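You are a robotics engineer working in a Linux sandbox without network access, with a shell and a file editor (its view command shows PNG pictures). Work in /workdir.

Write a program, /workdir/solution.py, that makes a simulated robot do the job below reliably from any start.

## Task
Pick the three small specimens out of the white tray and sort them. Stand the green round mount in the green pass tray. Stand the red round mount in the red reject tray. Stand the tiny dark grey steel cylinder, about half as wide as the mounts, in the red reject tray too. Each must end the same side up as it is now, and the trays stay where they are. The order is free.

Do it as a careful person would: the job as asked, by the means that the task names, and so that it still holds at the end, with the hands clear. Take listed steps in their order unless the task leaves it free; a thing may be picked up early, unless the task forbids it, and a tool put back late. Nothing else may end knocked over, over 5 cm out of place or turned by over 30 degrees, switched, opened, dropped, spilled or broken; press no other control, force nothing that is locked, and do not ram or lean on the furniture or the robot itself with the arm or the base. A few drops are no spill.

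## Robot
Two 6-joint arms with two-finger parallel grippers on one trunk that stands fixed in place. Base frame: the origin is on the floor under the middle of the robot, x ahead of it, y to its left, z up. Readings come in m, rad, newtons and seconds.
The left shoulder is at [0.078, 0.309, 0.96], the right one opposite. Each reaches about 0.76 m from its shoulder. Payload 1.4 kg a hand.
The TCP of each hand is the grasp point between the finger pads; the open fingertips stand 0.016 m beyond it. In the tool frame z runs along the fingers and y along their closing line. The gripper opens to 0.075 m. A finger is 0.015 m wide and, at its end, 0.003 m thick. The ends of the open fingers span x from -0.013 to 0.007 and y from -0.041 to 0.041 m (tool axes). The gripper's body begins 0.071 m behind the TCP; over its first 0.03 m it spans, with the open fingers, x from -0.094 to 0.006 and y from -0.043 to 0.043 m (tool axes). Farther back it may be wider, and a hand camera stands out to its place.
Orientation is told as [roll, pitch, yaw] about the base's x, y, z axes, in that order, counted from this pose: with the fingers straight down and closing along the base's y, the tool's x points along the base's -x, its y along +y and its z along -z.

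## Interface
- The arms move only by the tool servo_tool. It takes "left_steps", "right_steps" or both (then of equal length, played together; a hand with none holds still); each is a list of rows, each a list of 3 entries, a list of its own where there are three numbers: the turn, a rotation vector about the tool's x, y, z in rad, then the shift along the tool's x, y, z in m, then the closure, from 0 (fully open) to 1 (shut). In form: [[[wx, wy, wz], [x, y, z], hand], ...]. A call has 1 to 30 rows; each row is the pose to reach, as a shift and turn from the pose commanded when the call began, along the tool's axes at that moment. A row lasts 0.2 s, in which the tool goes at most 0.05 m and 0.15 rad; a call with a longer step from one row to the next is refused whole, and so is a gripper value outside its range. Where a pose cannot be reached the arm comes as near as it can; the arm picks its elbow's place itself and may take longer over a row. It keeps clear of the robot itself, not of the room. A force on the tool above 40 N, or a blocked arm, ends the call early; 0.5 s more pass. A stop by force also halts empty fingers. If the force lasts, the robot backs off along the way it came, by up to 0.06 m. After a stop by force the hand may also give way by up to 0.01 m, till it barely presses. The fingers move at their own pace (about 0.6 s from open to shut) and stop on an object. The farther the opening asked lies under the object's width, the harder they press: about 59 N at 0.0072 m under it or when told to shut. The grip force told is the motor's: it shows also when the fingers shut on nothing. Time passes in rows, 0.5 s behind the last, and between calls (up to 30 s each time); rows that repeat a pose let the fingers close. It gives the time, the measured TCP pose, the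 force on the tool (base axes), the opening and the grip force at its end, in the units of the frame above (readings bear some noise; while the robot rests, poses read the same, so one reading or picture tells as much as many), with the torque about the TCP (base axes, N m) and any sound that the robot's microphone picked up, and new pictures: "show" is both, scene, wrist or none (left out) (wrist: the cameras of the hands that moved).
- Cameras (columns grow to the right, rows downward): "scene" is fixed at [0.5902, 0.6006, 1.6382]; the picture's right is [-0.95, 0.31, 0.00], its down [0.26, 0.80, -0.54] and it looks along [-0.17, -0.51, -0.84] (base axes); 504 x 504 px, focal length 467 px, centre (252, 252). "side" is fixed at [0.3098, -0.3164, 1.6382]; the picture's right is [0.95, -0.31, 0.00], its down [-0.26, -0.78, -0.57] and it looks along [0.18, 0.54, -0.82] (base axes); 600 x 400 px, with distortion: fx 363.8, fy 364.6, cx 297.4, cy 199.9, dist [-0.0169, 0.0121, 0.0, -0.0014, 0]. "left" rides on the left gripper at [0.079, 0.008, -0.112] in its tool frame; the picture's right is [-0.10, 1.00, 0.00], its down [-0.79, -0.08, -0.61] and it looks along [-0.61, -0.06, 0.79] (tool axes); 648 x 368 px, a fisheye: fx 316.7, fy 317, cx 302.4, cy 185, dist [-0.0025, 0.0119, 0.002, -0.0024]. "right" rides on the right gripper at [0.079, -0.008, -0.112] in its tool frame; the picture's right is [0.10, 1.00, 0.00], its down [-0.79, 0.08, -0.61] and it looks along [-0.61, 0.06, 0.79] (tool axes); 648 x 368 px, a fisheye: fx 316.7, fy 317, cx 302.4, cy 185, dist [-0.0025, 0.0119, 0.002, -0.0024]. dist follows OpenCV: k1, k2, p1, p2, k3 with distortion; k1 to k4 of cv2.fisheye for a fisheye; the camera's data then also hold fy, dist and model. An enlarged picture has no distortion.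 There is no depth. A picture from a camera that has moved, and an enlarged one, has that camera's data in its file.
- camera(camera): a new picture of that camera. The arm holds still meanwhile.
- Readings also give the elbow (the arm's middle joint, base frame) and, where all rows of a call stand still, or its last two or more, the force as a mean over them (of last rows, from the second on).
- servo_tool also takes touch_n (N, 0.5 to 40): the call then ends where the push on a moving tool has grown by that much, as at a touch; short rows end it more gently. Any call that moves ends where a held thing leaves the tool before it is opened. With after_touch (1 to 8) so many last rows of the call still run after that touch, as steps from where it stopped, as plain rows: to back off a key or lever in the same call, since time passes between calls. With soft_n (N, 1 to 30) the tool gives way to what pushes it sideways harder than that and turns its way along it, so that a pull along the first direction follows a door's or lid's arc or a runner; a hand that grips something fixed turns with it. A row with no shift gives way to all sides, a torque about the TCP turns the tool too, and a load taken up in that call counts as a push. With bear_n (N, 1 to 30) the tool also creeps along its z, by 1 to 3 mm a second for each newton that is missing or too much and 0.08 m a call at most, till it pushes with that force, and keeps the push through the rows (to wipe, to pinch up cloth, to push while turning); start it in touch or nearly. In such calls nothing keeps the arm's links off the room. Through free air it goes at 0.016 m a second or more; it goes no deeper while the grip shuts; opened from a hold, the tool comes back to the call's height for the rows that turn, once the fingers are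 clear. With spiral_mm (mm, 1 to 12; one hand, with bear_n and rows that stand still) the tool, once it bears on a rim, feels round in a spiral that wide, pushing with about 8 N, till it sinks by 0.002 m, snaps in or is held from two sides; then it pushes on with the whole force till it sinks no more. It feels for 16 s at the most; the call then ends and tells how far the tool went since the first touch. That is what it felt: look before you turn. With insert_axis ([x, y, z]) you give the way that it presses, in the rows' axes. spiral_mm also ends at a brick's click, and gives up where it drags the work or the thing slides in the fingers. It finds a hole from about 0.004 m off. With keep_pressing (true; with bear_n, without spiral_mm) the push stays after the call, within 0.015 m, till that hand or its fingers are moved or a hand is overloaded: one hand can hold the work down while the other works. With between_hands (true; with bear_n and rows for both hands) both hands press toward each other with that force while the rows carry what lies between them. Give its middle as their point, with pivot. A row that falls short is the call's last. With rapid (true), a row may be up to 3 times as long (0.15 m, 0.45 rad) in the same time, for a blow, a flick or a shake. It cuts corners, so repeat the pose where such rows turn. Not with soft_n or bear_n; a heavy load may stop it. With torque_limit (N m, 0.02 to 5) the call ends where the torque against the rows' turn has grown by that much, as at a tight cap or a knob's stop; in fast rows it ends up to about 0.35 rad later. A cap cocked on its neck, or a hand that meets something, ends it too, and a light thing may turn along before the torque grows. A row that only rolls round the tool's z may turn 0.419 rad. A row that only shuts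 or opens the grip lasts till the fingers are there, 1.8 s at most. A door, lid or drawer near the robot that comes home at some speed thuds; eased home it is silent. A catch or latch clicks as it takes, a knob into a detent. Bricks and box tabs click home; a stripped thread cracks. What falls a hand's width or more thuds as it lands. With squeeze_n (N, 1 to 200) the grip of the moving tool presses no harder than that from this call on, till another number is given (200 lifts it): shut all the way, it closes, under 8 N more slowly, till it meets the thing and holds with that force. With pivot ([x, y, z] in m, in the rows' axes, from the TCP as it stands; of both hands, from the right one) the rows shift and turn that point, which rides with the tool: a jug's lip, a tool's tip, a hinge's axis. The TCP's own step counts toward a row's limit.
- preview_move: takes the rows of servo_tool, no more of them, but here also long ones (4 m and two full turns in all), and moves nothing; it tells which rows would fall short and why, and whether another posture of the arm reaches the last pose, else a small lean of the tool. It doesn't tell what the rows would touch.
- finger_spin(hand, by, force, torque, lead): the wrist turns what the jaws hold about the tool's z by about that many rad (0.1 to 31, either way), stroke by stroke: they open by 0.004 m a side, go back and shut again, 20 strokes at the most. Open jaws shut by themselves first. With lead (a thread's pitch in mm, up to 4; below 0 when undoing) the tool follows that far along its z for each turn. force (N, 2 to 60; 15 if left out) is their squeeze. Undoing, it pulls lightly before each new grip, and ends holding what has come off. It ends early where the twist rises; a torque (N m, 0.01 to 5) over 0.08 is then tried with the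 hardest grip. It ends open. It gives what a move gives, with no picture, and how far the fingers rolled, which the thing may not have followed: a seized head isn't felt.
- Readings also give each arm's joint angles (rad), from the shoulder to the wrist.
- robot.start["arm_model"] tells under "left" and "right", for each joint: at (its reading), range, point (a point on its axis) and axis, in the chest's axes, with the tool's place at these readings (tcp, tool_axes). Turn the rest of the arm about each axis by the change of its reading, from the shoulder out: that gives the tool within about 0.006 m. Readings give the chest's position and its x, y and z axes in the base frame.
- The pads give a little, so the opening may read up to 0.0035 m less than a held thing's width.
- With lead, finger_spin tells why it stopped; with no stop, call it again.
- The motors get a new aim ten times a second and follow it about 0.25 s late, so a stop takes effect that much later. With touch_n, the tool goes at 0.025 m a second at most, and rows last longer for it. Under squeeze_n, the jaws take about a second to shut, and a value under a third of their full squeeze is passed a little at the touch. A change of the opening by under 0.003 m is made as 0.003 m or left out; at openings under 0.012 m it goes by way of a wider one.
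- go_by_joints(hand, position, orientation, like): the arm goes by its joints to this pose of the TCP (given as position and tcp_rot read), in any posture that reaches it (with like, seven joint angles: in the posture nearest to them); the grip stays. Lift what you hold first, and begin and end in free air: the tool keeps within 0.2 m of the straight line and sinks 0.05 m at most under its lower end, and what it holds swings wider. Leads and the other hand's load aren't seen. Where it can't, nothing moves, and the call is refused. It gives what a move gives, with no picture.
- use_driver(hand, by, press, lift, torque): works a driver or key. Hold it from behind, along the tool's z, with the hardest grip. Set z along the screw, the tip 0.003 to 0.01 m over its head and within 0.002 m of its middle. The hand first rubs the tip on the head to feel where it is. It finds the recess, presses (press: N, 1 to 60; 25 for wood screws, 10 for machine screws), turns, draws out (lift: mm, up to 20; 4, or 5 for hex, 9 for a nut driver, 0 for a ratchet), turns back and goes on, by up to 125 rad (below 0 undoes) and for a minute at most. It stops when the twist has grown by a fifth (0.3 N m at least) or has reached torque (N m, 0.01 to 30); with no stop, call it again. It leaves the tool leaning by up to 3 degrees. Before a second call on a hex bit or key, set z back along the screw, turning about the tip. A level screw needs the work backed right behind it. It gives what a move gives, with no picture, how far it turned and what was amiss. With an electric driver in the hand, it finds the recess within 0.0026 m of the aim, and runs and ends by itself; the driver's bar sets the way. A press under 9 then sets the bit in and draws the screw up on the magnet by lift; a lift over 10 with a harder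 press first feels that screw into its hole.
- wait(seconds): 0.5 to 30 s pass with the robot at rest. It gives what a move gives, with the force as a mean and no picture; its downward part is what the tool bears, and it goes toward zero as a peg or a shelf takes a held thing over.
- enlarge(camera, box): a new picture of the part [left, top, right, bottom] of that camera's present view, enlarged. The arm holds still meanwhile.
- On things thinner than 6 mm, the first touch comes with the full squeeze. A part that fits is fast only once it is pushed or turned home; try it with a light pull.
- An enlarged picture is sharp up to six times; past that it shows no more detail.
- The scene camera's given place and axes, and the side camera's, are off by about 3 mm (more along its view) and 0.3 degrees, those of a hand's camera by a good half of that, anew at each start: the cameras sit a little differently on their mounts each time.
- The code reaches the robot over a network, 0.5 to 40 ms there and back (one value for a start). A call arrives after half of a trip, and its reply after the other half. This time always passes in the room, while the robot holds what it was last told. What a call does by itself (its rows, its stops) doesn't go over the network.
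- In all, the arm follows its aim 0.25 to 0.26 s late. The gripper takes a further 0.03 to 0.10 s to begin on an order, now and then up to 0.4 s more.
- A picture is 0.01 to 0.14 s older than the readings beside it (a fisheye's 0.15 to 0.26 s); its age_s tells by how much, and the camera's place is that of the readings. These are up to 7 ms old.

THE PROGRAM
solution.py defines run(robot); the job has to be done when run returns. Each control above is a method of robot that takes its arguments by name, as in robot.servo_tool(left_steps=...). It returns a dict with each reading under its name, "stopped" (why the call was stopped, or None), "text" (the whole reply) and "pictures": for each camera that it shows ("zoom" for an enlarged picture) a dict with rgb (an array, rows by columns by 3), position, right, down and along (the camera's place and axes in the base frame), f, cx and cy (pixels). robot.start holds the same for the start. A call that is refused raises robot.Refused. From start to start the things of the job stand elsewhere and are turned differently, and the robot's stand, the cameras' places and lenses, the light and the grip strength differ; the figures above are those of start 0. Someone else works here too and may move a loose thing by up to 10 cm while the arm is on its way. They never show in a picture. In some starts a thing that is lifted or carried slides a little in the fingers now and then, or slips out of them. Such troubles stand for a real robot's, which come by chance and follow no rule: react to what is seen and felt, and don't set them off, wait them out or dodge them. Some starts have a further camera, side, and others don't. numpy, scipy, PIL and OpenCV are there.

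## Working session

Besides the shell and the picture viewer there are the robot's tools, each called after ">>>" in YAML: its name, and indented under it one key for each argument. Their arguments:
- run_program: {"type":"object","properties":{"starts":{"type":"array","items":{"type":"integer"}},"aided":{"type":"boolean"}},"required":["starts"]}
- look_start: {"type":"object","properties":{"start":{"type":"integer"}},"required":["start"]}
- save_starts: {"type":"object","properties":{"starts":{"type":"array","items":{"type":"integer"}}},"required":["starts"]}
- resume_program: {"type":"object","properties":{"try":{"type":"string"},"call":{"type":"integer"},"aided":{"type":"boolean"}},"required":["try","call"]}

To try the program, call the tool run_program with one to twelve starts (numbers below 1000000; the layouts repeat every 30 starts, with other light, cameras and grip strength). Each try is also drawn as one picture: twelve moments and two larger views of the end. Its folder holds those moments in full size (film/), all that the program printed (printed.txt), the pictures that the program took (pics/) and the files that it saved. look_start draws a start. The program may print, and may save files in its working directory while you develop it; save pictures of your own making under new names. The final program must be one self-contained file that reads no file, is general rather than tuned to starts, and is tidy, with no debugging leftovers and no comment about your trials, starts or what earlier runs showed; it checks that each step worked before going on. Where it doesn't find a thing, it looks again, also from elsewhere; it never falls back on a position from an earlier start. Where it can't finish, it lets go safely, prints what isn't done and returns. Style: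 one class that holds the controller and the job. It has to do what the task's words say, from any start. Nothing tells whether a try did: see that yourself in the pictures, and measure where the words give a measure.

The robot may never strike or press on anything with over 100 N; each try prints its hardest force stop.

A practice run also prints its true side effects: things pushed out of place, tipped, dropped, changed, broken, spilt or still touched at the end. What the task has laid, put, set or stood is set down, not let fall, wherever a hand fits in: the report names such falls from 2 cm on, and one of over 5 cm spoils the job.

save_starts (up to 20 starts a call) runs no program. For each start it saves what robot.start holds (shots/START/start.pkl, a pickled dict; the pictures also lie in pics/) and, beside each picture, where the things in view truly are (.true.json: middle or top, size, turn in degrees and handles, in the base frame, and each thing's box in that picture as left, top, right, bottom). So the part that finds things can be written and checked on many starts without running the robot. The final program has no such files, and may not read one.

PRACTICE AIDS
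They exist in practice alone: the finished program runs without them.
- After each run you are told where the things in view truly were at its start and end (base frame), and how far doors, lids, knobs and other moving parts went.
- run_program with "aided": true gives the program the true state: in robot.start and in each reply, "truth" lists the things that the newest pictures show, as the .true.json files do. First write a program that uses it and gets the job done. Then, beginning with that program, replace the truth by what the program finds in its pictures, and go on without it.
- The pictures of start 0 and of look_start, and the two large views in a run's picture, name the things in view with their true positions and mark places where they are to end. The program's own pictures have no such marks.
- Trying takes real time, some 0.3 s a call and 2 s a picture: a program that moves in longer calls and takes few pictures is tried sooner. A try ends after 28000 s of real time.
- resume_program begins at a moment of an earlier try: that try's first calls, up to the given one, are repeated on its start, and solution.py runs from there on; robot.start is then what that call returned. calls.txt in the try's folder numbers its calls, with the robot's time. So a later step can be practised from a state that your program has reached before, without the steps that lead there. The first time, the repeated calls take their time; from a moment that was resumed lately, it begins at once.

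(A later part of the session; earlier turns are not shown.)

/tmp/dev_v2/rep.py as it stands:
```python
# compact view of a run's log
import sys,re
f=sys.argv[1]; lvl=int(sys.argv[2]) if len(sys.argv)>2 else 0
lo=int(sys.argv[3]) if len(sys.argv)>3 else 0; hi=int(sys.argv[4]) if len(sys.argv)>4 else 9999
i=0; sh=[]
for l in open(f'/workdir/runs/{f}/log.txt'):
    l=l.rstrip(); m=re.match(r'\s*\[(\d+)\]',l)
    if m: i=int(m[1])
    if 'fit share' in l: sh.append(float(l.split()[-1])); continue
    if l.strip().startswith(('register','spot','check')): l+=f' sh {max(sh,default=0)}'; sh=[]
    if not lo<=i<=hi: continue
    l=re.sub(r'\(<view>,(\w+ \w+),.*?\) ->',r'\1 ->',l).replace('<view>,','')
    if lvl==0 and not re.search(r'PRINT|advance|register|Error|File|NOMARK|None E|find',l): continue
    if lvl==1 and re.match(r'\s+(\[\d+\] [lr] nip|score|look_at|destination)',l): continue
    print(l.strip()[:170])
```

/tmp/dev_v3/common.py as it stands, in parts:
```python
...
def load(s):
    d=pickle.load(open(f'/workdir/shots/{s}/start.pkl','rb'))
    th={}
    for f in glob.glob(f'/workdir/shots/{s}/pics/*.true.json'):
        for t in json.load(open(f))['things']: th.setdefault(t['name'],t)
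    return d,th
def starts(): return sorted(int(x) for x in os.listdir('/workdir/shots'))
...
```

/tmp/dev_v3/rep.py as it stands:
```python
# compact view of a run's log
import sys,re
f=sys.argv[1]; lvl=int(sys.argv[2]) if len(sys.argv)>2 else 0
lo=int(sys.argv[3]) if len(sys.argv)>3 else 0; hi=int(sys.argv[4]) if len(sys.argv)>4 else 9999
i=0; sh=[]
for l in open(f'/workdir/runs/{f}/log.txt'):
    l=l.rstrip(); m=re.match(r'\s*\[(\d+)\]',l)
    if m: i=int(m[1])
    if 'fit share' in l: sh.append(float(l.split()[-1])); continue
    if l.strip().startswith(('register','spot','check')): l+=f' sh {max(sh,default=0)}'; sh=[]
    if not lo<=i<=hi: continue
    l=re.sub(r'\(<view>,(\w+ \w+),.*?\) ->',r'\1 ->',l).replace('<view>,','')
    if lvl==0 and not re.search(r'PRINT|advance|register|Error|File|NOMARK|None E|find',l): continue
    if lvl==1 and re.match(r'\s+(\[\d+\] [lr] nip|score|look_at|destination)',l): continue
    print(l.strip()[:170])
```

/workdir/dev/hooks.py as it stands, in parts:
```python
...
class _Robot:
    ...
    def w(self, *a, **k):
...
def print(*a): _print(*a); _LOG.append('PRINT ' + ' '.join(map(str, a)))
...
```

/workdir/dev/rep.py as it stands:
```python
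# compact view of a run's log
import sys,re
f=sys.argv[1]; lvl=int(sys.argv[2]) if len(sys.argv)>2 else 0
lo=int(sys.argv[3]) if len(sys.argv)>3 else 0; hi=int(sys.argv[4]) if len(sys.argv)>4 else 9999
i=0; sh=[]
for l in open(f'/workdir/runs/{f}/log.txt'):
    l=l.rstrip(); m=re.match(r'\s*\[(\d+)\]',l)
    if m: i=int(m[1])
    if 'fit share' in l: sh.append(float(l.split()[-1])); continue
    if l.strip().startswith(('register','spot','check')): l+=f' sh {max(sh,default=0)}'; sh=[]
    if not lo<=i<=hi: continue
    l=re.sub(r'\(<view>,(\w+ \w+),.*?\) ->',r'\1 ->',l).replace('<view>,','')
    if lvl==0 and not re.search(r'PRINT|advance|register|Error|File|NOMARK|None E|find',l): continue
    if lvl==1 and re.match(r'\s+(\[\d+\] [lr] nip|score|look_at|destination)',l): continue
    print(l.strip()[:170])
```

```bash
cd /workdir/dev; python3 rep.py 012_start35 1 | sed -n '/advance (green/,$p' | head -120
```

```text
[76] t91.2 advance (green mount)
plan (<green mount [475.0, 290.5, 804.0] 0  0.91>) -> L
[76] t91.2 look_at (L,<white tray [498.0, 237.5, 800.0] 90  0.00>,0.290)
[78] pic {'camera': 'left'}
register (L,white tray) -> True E [-4.2, 0.4, 6.7] d [-4.7, 4.7, -3.7] nip [402.6, 229.5, 895.6] <white tray [498.0, 237.5, 800.0] 90  0.00> sh 1.0
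spot green mount -> <green mount [473.4, 290.3, 801.7] 0  0.92> sh 0
plan (<green mount [473.4, 290.3, 804.0] 0  0.92>) -> L
[78] t94.1 pick (L,green mount)
[81] pic {'camera': 'left', 'box': [211, 0, 390, 179]}
spot green mount -> <green mount [478.8, 287.6, 803.7] 0  0.81> sh 0
measure (L,green mount) -> None E [-4.2, 0.4, 6.7] d [-4.7, 4.7, -3.4] nip [473.0, 290.4, 856.1]
approach (L,green mount) -> <grip 40 -45 0.0050 0.038>
lower (L,[478.8, 287.6, 821.0]) -> False
[86] pic {'camera': 'left', 'box': [208, 16, 401, 209]}
spot green mount -> <green mount [481.1, 281.3, 800.5] 0  0.80> sh 0
measure (L,green mount) -> None E [-4.2, 0.4, 6.7] d [-4.7, 4.7, -2.1] nip [478.9, 288.2, 822.4]
lower (L,[478.1, 284.6, 809.0]) -> False
[92] t111.9 place (L)
[94] pic {'camera': 'left'}
register (L,white tray) -> True E [-2.9, -3.9, 6.2] d [1.3, 6.9, 0.3] nip [473.5, 190.6, 853.2] <white tray [498.0, 237.5, 800.0] 90  0.00> sh 0.72
[94] t116.9 set_down (L,[478.0, 187.5, 804.0],<grip 40 45 0.0050 0.044>)
lower (L,[478.0, 187.5, 809.0]) -> True
[106] pic {'camera': 'left', 'box': [197, 0, 381, 184]}
spot green mount -> <green mount [478.0, 184.9, 803.1] 0  0.94> sh 0
[106] t130.5 advance (green mount)
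plan (<green mount [478.0, 184.9, 804.0] 0  0.94>) -> R
[106] t130.5 look_at (R,<white tray [498.0, 237.5, 800.0] 90  0.00>,0.185)
[111] pic {'camera': 'right', 'box': [194, 66, 408, 280]}
check_camera (R) -> None [-3.5, 1.2, 3.2] sh 0.96
[112] pic {'camera': 'right'}
register (R,white tray) -> True E [-0.5, -0.2, -0.6] d [-3.2, 1.8, -5.4] nip [429.0, 171.4, 893.4] <white tray [498.0, 237.5, 800.0] 90  0.00> sh 0.91
spot green mount -> <green mount [478.5, 184.3, 801.7] 0  0.94> sh 0
plan (<green mount [478.5, 184.3, 804.0] 0  0.94>) -> R
[112] t142.0 pick (R,green mount)
[117] pic {'camera': 'right', 'box': [210, 0, 395, 185]}
spot green mount -> <green mount [478.4, 182.4, 803.9] 0  0.90> sh 0
measure (R,green mount) -> None E [-0.5, -0.2, -0.6] d [-3.2, 1.8, -5.4] nip [478.5, 184.5, 849.3]
approach (R,green mount) -> <grip 46 45 0.0050 0.038>
lower (R,[478.4, 182.4, 821.0]) -> False
[121] pic {'camera': 'right', 'box': [203, 18, 395, 210]}
spot green mount -> <green mount [478.3, 183.0, 803.6] 0  0.94> sh 0
measure (R,green mount) -> None E [-0.5, -0.2, -0.6] d [-3.2, 1.8, -5.1] nip [477.9, 182.0, 821.6]
lower (R,[478.0, 182.8, 809.0]) -> False
PRINT Trouble: the right hand was stopped (stopped in row 4 (right hand): the held thing left the tool; the commanded pose is now the measured one).
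[127] t163.2 free (L)
[127] t163.2 free (R)
[127] t163.2 advance (green mount)
[127] t163.2 find (green mount)
[130] pic {'camera': 'scene', 'box': [136, 301, 250, 415]}
[131] pic {'camera': 'side', 'box': [318, 127, 423, 232]}
spot green mount -> <green mount [459.6, 180.1, 803.7] 0  0.91> sh 0
spot green mount -> <green mount [460.5, 173.6, 804.0] 0  0.89> sh 0
find (green mount) -> None <green mount [459.6, 180.1, 804.0] 0  0.91>{'steel cylinder': np.True_, 'red mount': np.True_, 'green mount': np.False_}
[131] t169.7 advance (green mount)
plan (<green mount [459.6, 180.1, 804.0] 0  0.91>) -> R
[131] t169.7 look_at (R,<white tray [498.0, 237.5, 800.0] 90  0.00>,0.180)
[134] pic {'camera': 'right'}
register (R,white tray) -> True E [-0.6, -0.2, -0.6] d [-3.2, 2.1, -5.0] nip [431.7, 170.5, 898.4] <white tray [498.0, 237.5, 800.0] 90  0.00> sh 0.87
plan (<green mount [459.6, 180.1, 804.0] 0  0.91>) -> R
[134] t180.0 pick (R,green mount)
[139] pic {'camera': 'right', 'box': [217, 0, 403, 186]}
spot green mount -> <green mount [459.5, 180.7, 803.5] 0  0.94> sh 0
measure (R,green mount) -> None E [-0.6, -0.2, -0.6] d [-3.2, 2.1, -4.5] nip [460.3, 180.3, 851.1]
approach (R,green mount) -> <grip 46 30 0.0050 0.044>
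lower (R,[459.5, 180.7, 821.0]) -> False
[143] pic {'camera': 'right', 'box': [208, 17, 401, 210]}
spot green mount -> <green mount [461.4, 182.4, 804.2] 0  0.94> sh 0
measure (R,green mount) -> None E [-0.6, -0.2, -0.6] d [-3.2, 2.1, -5.2] nip [459.2, 181.4, 820.7]
lower (R,[460.1, 181.6, 809.0]) -> False
[149] t198.4 place (R)
[152] pic {'camera': 'right'}
register (R,green tray) -> True E [0.3, -0.9, -0.2] d [-0.0, 2.9, 1.3] nip [545.2, -258.0, 862.6] <green tray [573.3, -260.3, 800.0] 38  0.00> sh 0.53
[152] t206.1 set_down (R,[573.3, -260.3, 804.0],<grip 46 -0 0.0050 0.044>)
lower (R,[573.3, -260.3, 809.0]) -> True
[164] t220.7 advance (green mount)
[164] t220.7 find (green mount)
[167] pic {'camera': 'scene', 'box': [109, 151, 234, 276]}
[168] pic {'camera': 'side', 'box': [214, 230, 384, 400]}
spot green mount -> <green mount [572.1, -193.2, 804.1] 0 TOP[1. 0. 0.] 0.69> sh 0
spot green mount -> <green mount [574.8, -261.3, 804.3] 0  0.66> sh 0
[169] pic {'camera': 'scene', 'box': [114, 114, 230, 230]}
[170] pic {'camera': 'side', 'box': [150, 198, 352, 400]}
spot green mount -> None sh 0
spot green mount -> None sh 0
[171] pic {'camera': 'scene', 'box': [141, 209, 246, 314]}
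[172] pic {'camera': 'side', 'box': [255, 194, 383, 322]}
spot green mount -> None sh 0
spot green mount -> None sh 0
[173] pic {'camera': 'scene', 'box': [118, 82, 226, 190]}
[174] pic {'camera': 'side', 'box': [61, 139, 322, 400]}
spot green mount -> None sh 0
spot green mount -> None sh 0
[175] pic {'camera': 'scene', 'box': [138, 261, 253, 376]}
[176] pic {'camera': 'side', 'box': [294, 147, 410, 263]}
spot green mount -> None sh 0
spot green mount -> None sh 0
[177] pic {'camera': 'scene', 'box': [134, 329, 254, 449]}
[178] pic {'camera': 'side', 'box': [331, 111, 433, 213]}
spot green mount -> None sh 0
spot green mount -> None sh 0
[179] pic {'camera': 'scene', 'box': [123, 357, 270, 504]}
[180] pic {'camera': 'side', 'box': [358, 77, 452, 171]}
spot green mount -> None sh 0
spot green mount -> None sh 0
find (green mount) -> None <green mount [572.1, -193.2, 804.0] -180 TOP[-1. -0.  0.] 0.69>{'steel cylinder': np.True_, 'red mount': np.True_, 'green mount': np.False_}
[180] t224.9 advance (green mount)
plan (<green mount [572.1, -193.2, 804.0] -180 TOP[-1. -0.  0.] 0.69>) -> R
[180] t224.9 look_at (R,<green tray [573.3, -260.3, 800.0] 38  0.00>,-0.193)
[182] pic {'camera': 'right'}
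register (R,green tray) -> True E [0.2, -0.7, -0.9] d [-0.8, 2.9, 1.7] nip [474.6, -261.5, 896.0] <green tray [573.3, -260.3, 800.0] 38  0.00> sh 0.93
plan (<green mount [572.1, -193.2, 804.0] -180 TOP[-1. -0.  0.] 0.69>) -> R
[182] t253.2 pick (R,green mount)
PRINT Trouble: the right hand was stopped (stopped in row 3 (right hand): the arm was blocked (hand on something outside); the commanded pose is now the measured one).
[186] t260.3 free (L)
[186] t260.3 free (R)
[186] t260.3 advance (green mount)
plan (<green mount [572.1, -193.2, 804.0] -180 TOP[-1. -0.  0.] 0.69>) -> R
[186] t260.3 look_at (R,<green tray [573.3, -260.3, 800.0] 38  0.00>,-0.193)
[189] pic {'camera': 'right'}
register (R,green tray) -> True E [0.8, -1.1, -0.8] d [0.2, 2.9, 0.3] nip [486.3, -260.0, 889.8] <green tray [573.3, -260.3, 800.0] 38  0.00> sh 0.87
```

View /workdir/runs/012_start35/film.png

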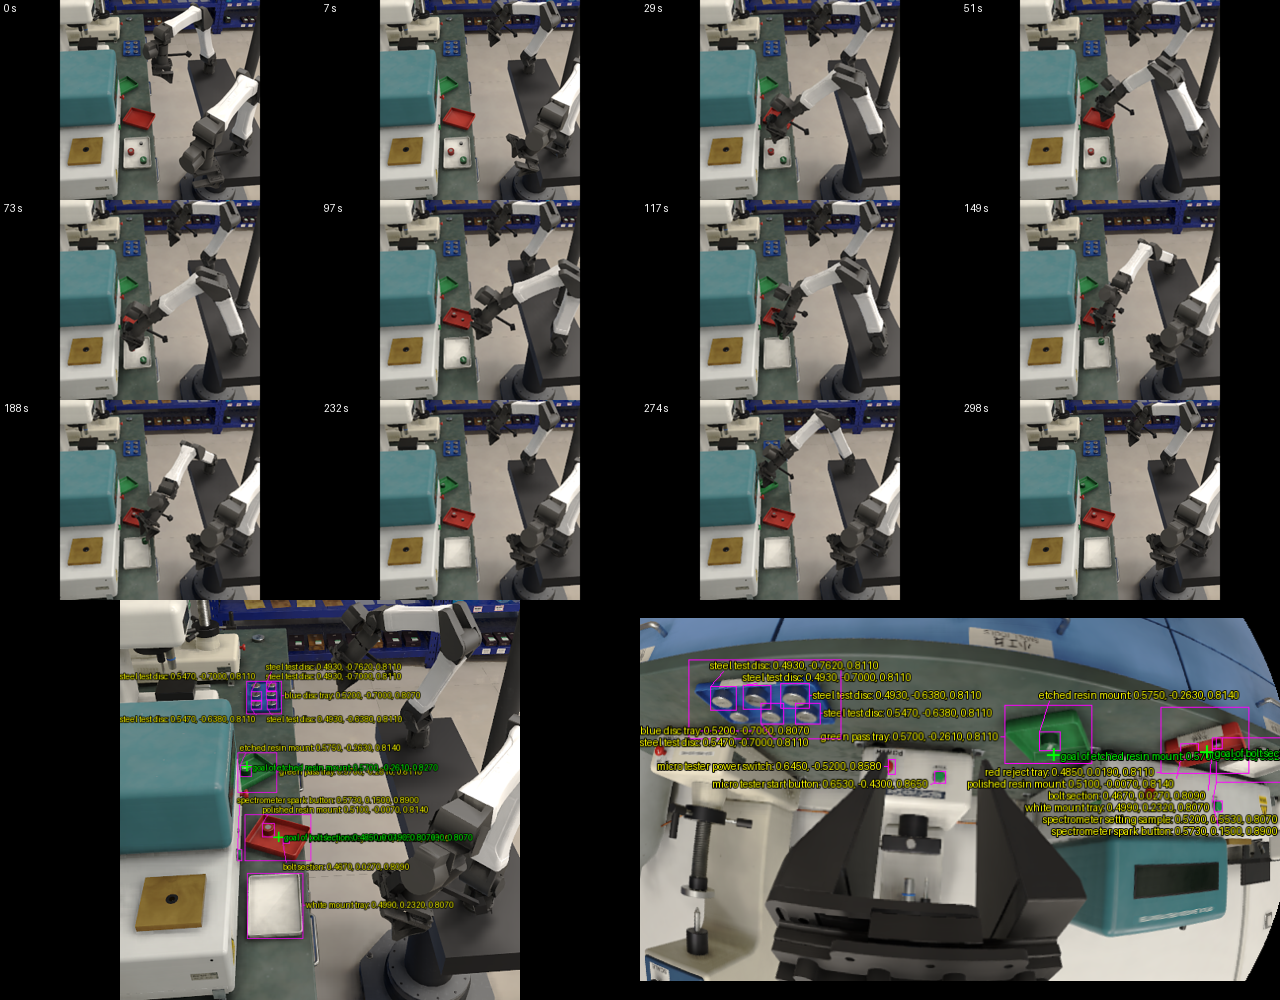

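```bash
cd /workdir/dev; python3 rep.py 012_start47 1 | sed -n '/advance (green/,$p' | head -30; echo; grep -E "register|approach|set_down|plan" ../runs/010_start17/log.txt | tail -14 | cut -c1-200;  python3 rep.py 012_start33 0 | head -30
```

```text
[71] t89.0 advance (green mount)
plan (<green mount [522.1, 258.7, 804.0] 0  0.92>) -> L
[71] t89.0 look_at (L,<white tray [546.5, 206.8, 800.0] 90  0.00>,0.259)
[73] pic {'camera': 'left'}
register (L,white tray) -> True E [2.0, -0.3, 0.6] d [-6.2, 1.9, -1.5] nip [443.2, 222.0, 896.8] <white tray [546.5, 206.8, 800.0] 90  0.00> sh 1.0
spot green mount -> <green mount [521.9, 258.8, 801.3] 0  0.91> sh 0
PRINT Trouble: no hand can bring the green mount to its tray.
[73] t91.7 free (L)
[73] t91.7 free (R)
[73] t91.7 advance (green mount)
[73] t91.7 find (green mount)
[75] pic {'camera': 'scene', 'box': [142, 318, 278, 454]}
[76] pic {'camera': 'side', 'box': [265, 133, 361, 229]}
spot green mount -> <green mount [525.5, 243.3, 803.3] 0  0.92> sh 0
spot green mount -> <green mount [518.9, 256.0, 803.6] 0  0.92> sh 0
find (green mount) -> None <green mount [525.5, 243.3, 804.0] 0  0.92>{'steel cylinder': np.True_, 'red mount': np.True_}
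[76] t96.4 advance (green mount)
PRINT Trouble: no hand can bring the green mount to its tray.
[76] t96.4 free (L)
[76] t96.4 free (R)
[76] t96.4 advance (green mount)
[76] t96.4 find (green mount)
[77] pic {'camera': 'scene', 'box': [141, 311, 276, 446]}
[78] pic {'camera': 'side', 'box': [267, 136, 364, 233]}
spot green mount -> <green mount [525.5, 243.7, 803.3] 0  0.92> sh 0
spot green mount -> <green mount [519.0, 256.0, 803.2] 0  0.92> sh 0
find (green mount) -> None <green mount [519.0, 256.0, 804.0] 0  0.92>{'steel cylinder': np.True_, 'red mount': np.True_}
[78] t96.4 advance (green mount)
PRINT Trouble: no hand can bring the green mount to its tray.
[78] t96.4 free (L)

  register (L,<view>,white tray) -> True E [2.3, -0.2, 0.2] d [-5.2, -1.7, -1.2] nip [451.7, 202.3, 893.6] <white tray [547.2, 203.0, 800.0] 90  >
  plan (<red mount [575.9, 202.8, 804.0] 0  [0.99 0.78 0.  ]>) -> L 
  plan (<red mount [517.6, 160.3, 804.0] 0  [0.95 0.81 0.  ]>) -> L 
  register (L,<view>,white tray) -> True E [2.3, -0.4, 0.4] d [-4.9, 0.2, -1.2] nip [446.5, 207.0, 894.1] <white tray [547.2, 203.0, 800.0] 90  >
  plan (<red mount [523.1, 161.4, 804.0] 0  [0.97 0.8  0.  ]>) -> L 
  approach (L,red mount) -> <grip 40 -0 0.005 0.044> 
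  register (L,<view>,red tray) -> True E [2.5, -1.2, 0.3] d [-3.6, -2.4, -0.9] nip [506.9, -10.5, 851.2] <red tray [537.1, 19.7, 800.0] 100  >
[71] t85.9 set_down (L,[537.1, -10.3, 804.0],<grip 40 -0 0.005 0.044>)
  plan (<green mount [523.1, 255.3, 804.0] 0  [0.99 0.83 0.  ]>) -> L 
  register (L,<view>,white tray) -> True E [2.4, -0.4, 0.2] d [-5.3, -1.9, -1.5] nip [449.8, 202.6, 894.5] <white tray [547.2, 203.0, 800.0] 90  >
  plan (<green mount [522.9, 255.8, 804.0] 0  [0.99 0.83 0.  ]>) -> L 
  approach (L,green mount) -> <grip 40 -45 0.005 0.038> 
  register (L,<view>,green tray) -> True E [1.0, -0.4, 0.8] d [-0.8, 8.5, -5.2] nip [523.8, -111.1, 848.7] <green tray [549.2, -133.6, 800.0] 4  >
[104] t128.2 set_down (L,[519.2, -123.6, 804.0],<grip 40 -45 0.005 0.044>)
[0] t0.0 advance (steel cylinder)
register (L,white tray) -> True E [0.8, 2.0, -1.5] d [-4.2, 0.7, -6.0] nip [395.6, 180.5, 888.7] <white tray [497.5, 177.8, 800.0] 90  0.00> sh 1.0
PRINT Trouble: the steel cylinder is not where it was.
[17] t21.3 advance (steel cylinder)
[17] t21.3 find (steel cylinder)
find (steel cylinder) -> None <steel cylinder [463.9, 179.4, 804.0] 0  0.94>{}
[21] t26.0 advance (steel cylinder)
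register (L,white tray) -> True E [1.0, 2.1, -1.6] d [-4.2, 1.0, -6.8] nip [399.4, 180.2, 892.6] <white tray [497.5, 177.8, 800.0] 90  0.00> sh 1.0
measure (L,steel cylinder) -> None E [1.0, 2.1, -1.6] d [-4.2, 1.0, -4.5] nip [459.8, 183.2, 856.8]
measure (L,steel cylinder) -> None E [1.0, 2.1, -1.6] d [-4.2, 1.0, -5.2] nip [463.5, 184.8, 817.3]
register (L,red tray) -> True E [2.1, 2.0, -2.1] d [1.6, 2.3, -7.5] nip [457.9, -36.2, 846.9] <red tray [481.9, -28.6, 800.0] 30  0.00> sh 0.66
[50] t63.3 advance (red mount)
register (L,white tray) -> True E [1.1, 2.0, -1.6] d [-4.5, -1.3, -6.9] nip [396.0, 174.6, 893.9] <white tray [497.5, 177.8, 800.0] 90  0.00> sh 1.0
measure (L,red mount) -> None E [1.1, 2.0, -1.6] d [-4.5, -1.3, -5.4] nip [524.8, 177.6, 858.1]
measure (L,red mount) -> None E [1.1, 2.0, -1.6] d [-4.5, -1.3, -5.4] nip [524.8, 177.9, 821.3]
register (L,red tray) -> True E [1.7, 2.1, -2.3] d [1.7, 2.3, -7.1] nip [457.2, -4.1, 849.7] <red tray [481.9, -28.6, 800.0] 30  0.00> sh 0.64
[81] t101.5 advance (green mount)
register (L,white tray) -> True E [1.1, 1.9, -1.6] d [-3.8, -1.3, -6.4] nip [397.9, 173.9, 895.7] <white tray [497.5, 177.8, 800.0] 90  0.00> sh 1.0
measure (L,green mount) -> None E [1.1, 1.9, -1.6] d [-3.8, -1.3, -2.1] nip [473.3, 230.6, 860.3]
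measure (L,green mount) -> None E [1.1, 1.9, -1.6] d [-3.8, -1.3, -2.7] nip [471.7, 231.7, 820.2]
register (L,white tray) -> True E [1.2, 2.0, -1.6] d [-2.9, 2.0, -6.4] nip [466.0, 142.3, 846.8] <white tray [497.5, 177.8, 800.0] 90  0.00> sh 0.84
[111] t139.1 advance (green mount)
register (R,white tray) -> True E [0.3, 2.1, -1.3] d [-2.2, -12.1, -9.0] nip [403.7, 140.5, 889.8] <white tray [497.5, 177.8, 800.0] 90  0.00> sh 1.0
measure (R,green mount) -> None E [0.3, 2.1, -1.3] d [-2.2, -12.1, -8.5] nip [491.3, 133.7, 853.2]
measure (R,green mount) -> None E [0.3, 2.1, -1.3] d [-2.2, -12.1, -8.7] nip [491.4, 133.4, 821.3]
register (R,green tray) -> True E [1.5, 1.3, -1.0] d [-3.0, -4.7, -6.3] nip [474.3, -282.4, 851.0] <green tray [506.4, -290.6, 800.0] 113  0.00> sh 0.68
[154] t197.8 advance (steel cylinder)
[154] t197.8 find (steel cylinder)
find (steel cylinder) -> None <steel cylinder [462.9, -30.2, 804.0] 0  0.92>{'steel cylinder': np.True_, 'red mount': np.True_, 'green mount': np.False_}
[156] t197.8 advance (red mount)
```

```bash
cd /workdir/dev; cat > t26.py <<'E'
from common import *; from mk import *
for s in starts():
    d,th=load(s); w=th['white mount tray']['centre']; 
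    f=lambda n:(np.round(np.array(th[n]['centre'][:2])-w[:2],3).tolist(),th[n].get('yaw')) if n in th else None
    print(s,w[:2],'red',f('red reject tray'),'green',f('green pass tray'),'sw',f('spectrometer power switch'),'mt',f('micro tester start button'), 'side' in d['pictures'])
E
python3 t26.py
```

```text
0 [0.55, 0.407] red ([-0.03, -0.156], 1.0) green ([0.0, -0.487], -163.0) sw ([0.065, -0.427], None) mt None True
1 [0.55, 0.065] red ([-0.027, -0.232], -175.0) green ([-0.018, -0.42], -179.0) sw ([0.065, -0.135], None) mt ([0.153, -0.495], None) True
2 [0.45, 0.069] red ([-0.014, -0.195], 50.0) green ([0.063, -0.433], 136.0) sw ([0.065, -0.139], None) mt ([0.153, -0.499], None) True
3 [0.5, 0.182] red ([-0.018, -0.203], -150.0) green ([0.007, -0.467], 113.0) sw ([0.065, -0.302], None) mt None True
4 [0.45, 0.067] red ([-0.004, -0.18], -13.0) green ([0.054, -0.456], 129.0) sw ([0.065, -0.137], None) mt ([0.153, -0.497], None) True
5 [0.5, 0.233] red ([-0.015, -0.214], -26.0) green ([0.07, -0.494], 38.0) sw ([0.065, -0.303], None) mt None True
6 [0.45, 0.163] red ([-0.033, -0.208], -79.0) green ([0.04, -0.47], -21.0) sw ([0.065, -0.283], None) mt None True
7 [0.45, 0.284] red ([-0.015, -0.283], 155.0) green ([-0.004, -0.494], 129.0) sw ([0.065, -0.304], None) mt None True
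8 [0.45, 0.044] red ([-0.012, -0.213], 25.0) green ([0.07, -0.441], -11.0) sw ([0.065, -0.064], None) mt ([0.153, -0.424], None) True
9 [0.5, 0.31] red ([-0.001, -0.189], -114.0) green ([-0.004, -0.415], -113.0) sw ([0.065, -0.38], None) mt None True
10 [0.45, 0.06] red ([-0.015, -0.191], -163.0) green ([-0.002, -0.513], -122.0) sw ([0.065, -0.13], None) mt ([0.153, -0.49], None) True
11 [0.45, 0.023] red ([-0.021, -0.212], 15.0) green ([-0.022, -0.393], 92.0) sw ([0.065, -0.143], None) mt ([0.153, -0.503], None) True
12 [0.45, 0.289] red ([-0.015, -0.198], 76.0) green ([0.002, -0.493], 32.0) sw ([0.065, -0.359], None) mt None True
13 [0.45, 0.32] red ([-0.004, -0.209], 6.0) green ([-0.021, -0.375], 84.0) sw ([0.065, -0.39], None) mt None True
14 [0.45, 0.066] red ([-0.019, -0.207], 100.0) green ([0.002, -0.408], -15.0) sw ([0.065, -0.186], None) mt None True
15 [0.5, 0.347] red ([0.007, -0.261], 106.0) green ([-0.01, -0.436], -93.0) sw ([0.065, -0.417], None) mt None True
16 [0.45, 0.335] red ([-0.018, -0.2], -130.0) green ([-0.005, -0.466], -37.0) sw ([0.065, -0.355], None) mt None True
17 [0.55, 0.204] red ([-0.01, -0.181], 100.0) green ([0.001, -0.343], 3.0) sw ([0.065, -0.324], None) mt None True
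18 [0.5, 0.325] red ([-0.009, -0.187], -85.0) green ([-0.019, -0.391], -122.0) sw ([0.065, -0.395], None) mt None True
19 [0.5, 0.385] red ([0.007, -0.186], 99.0) green ([-0.012, -0.363], -102.0) sw ([0.065, -0.405], None) mt None True
```

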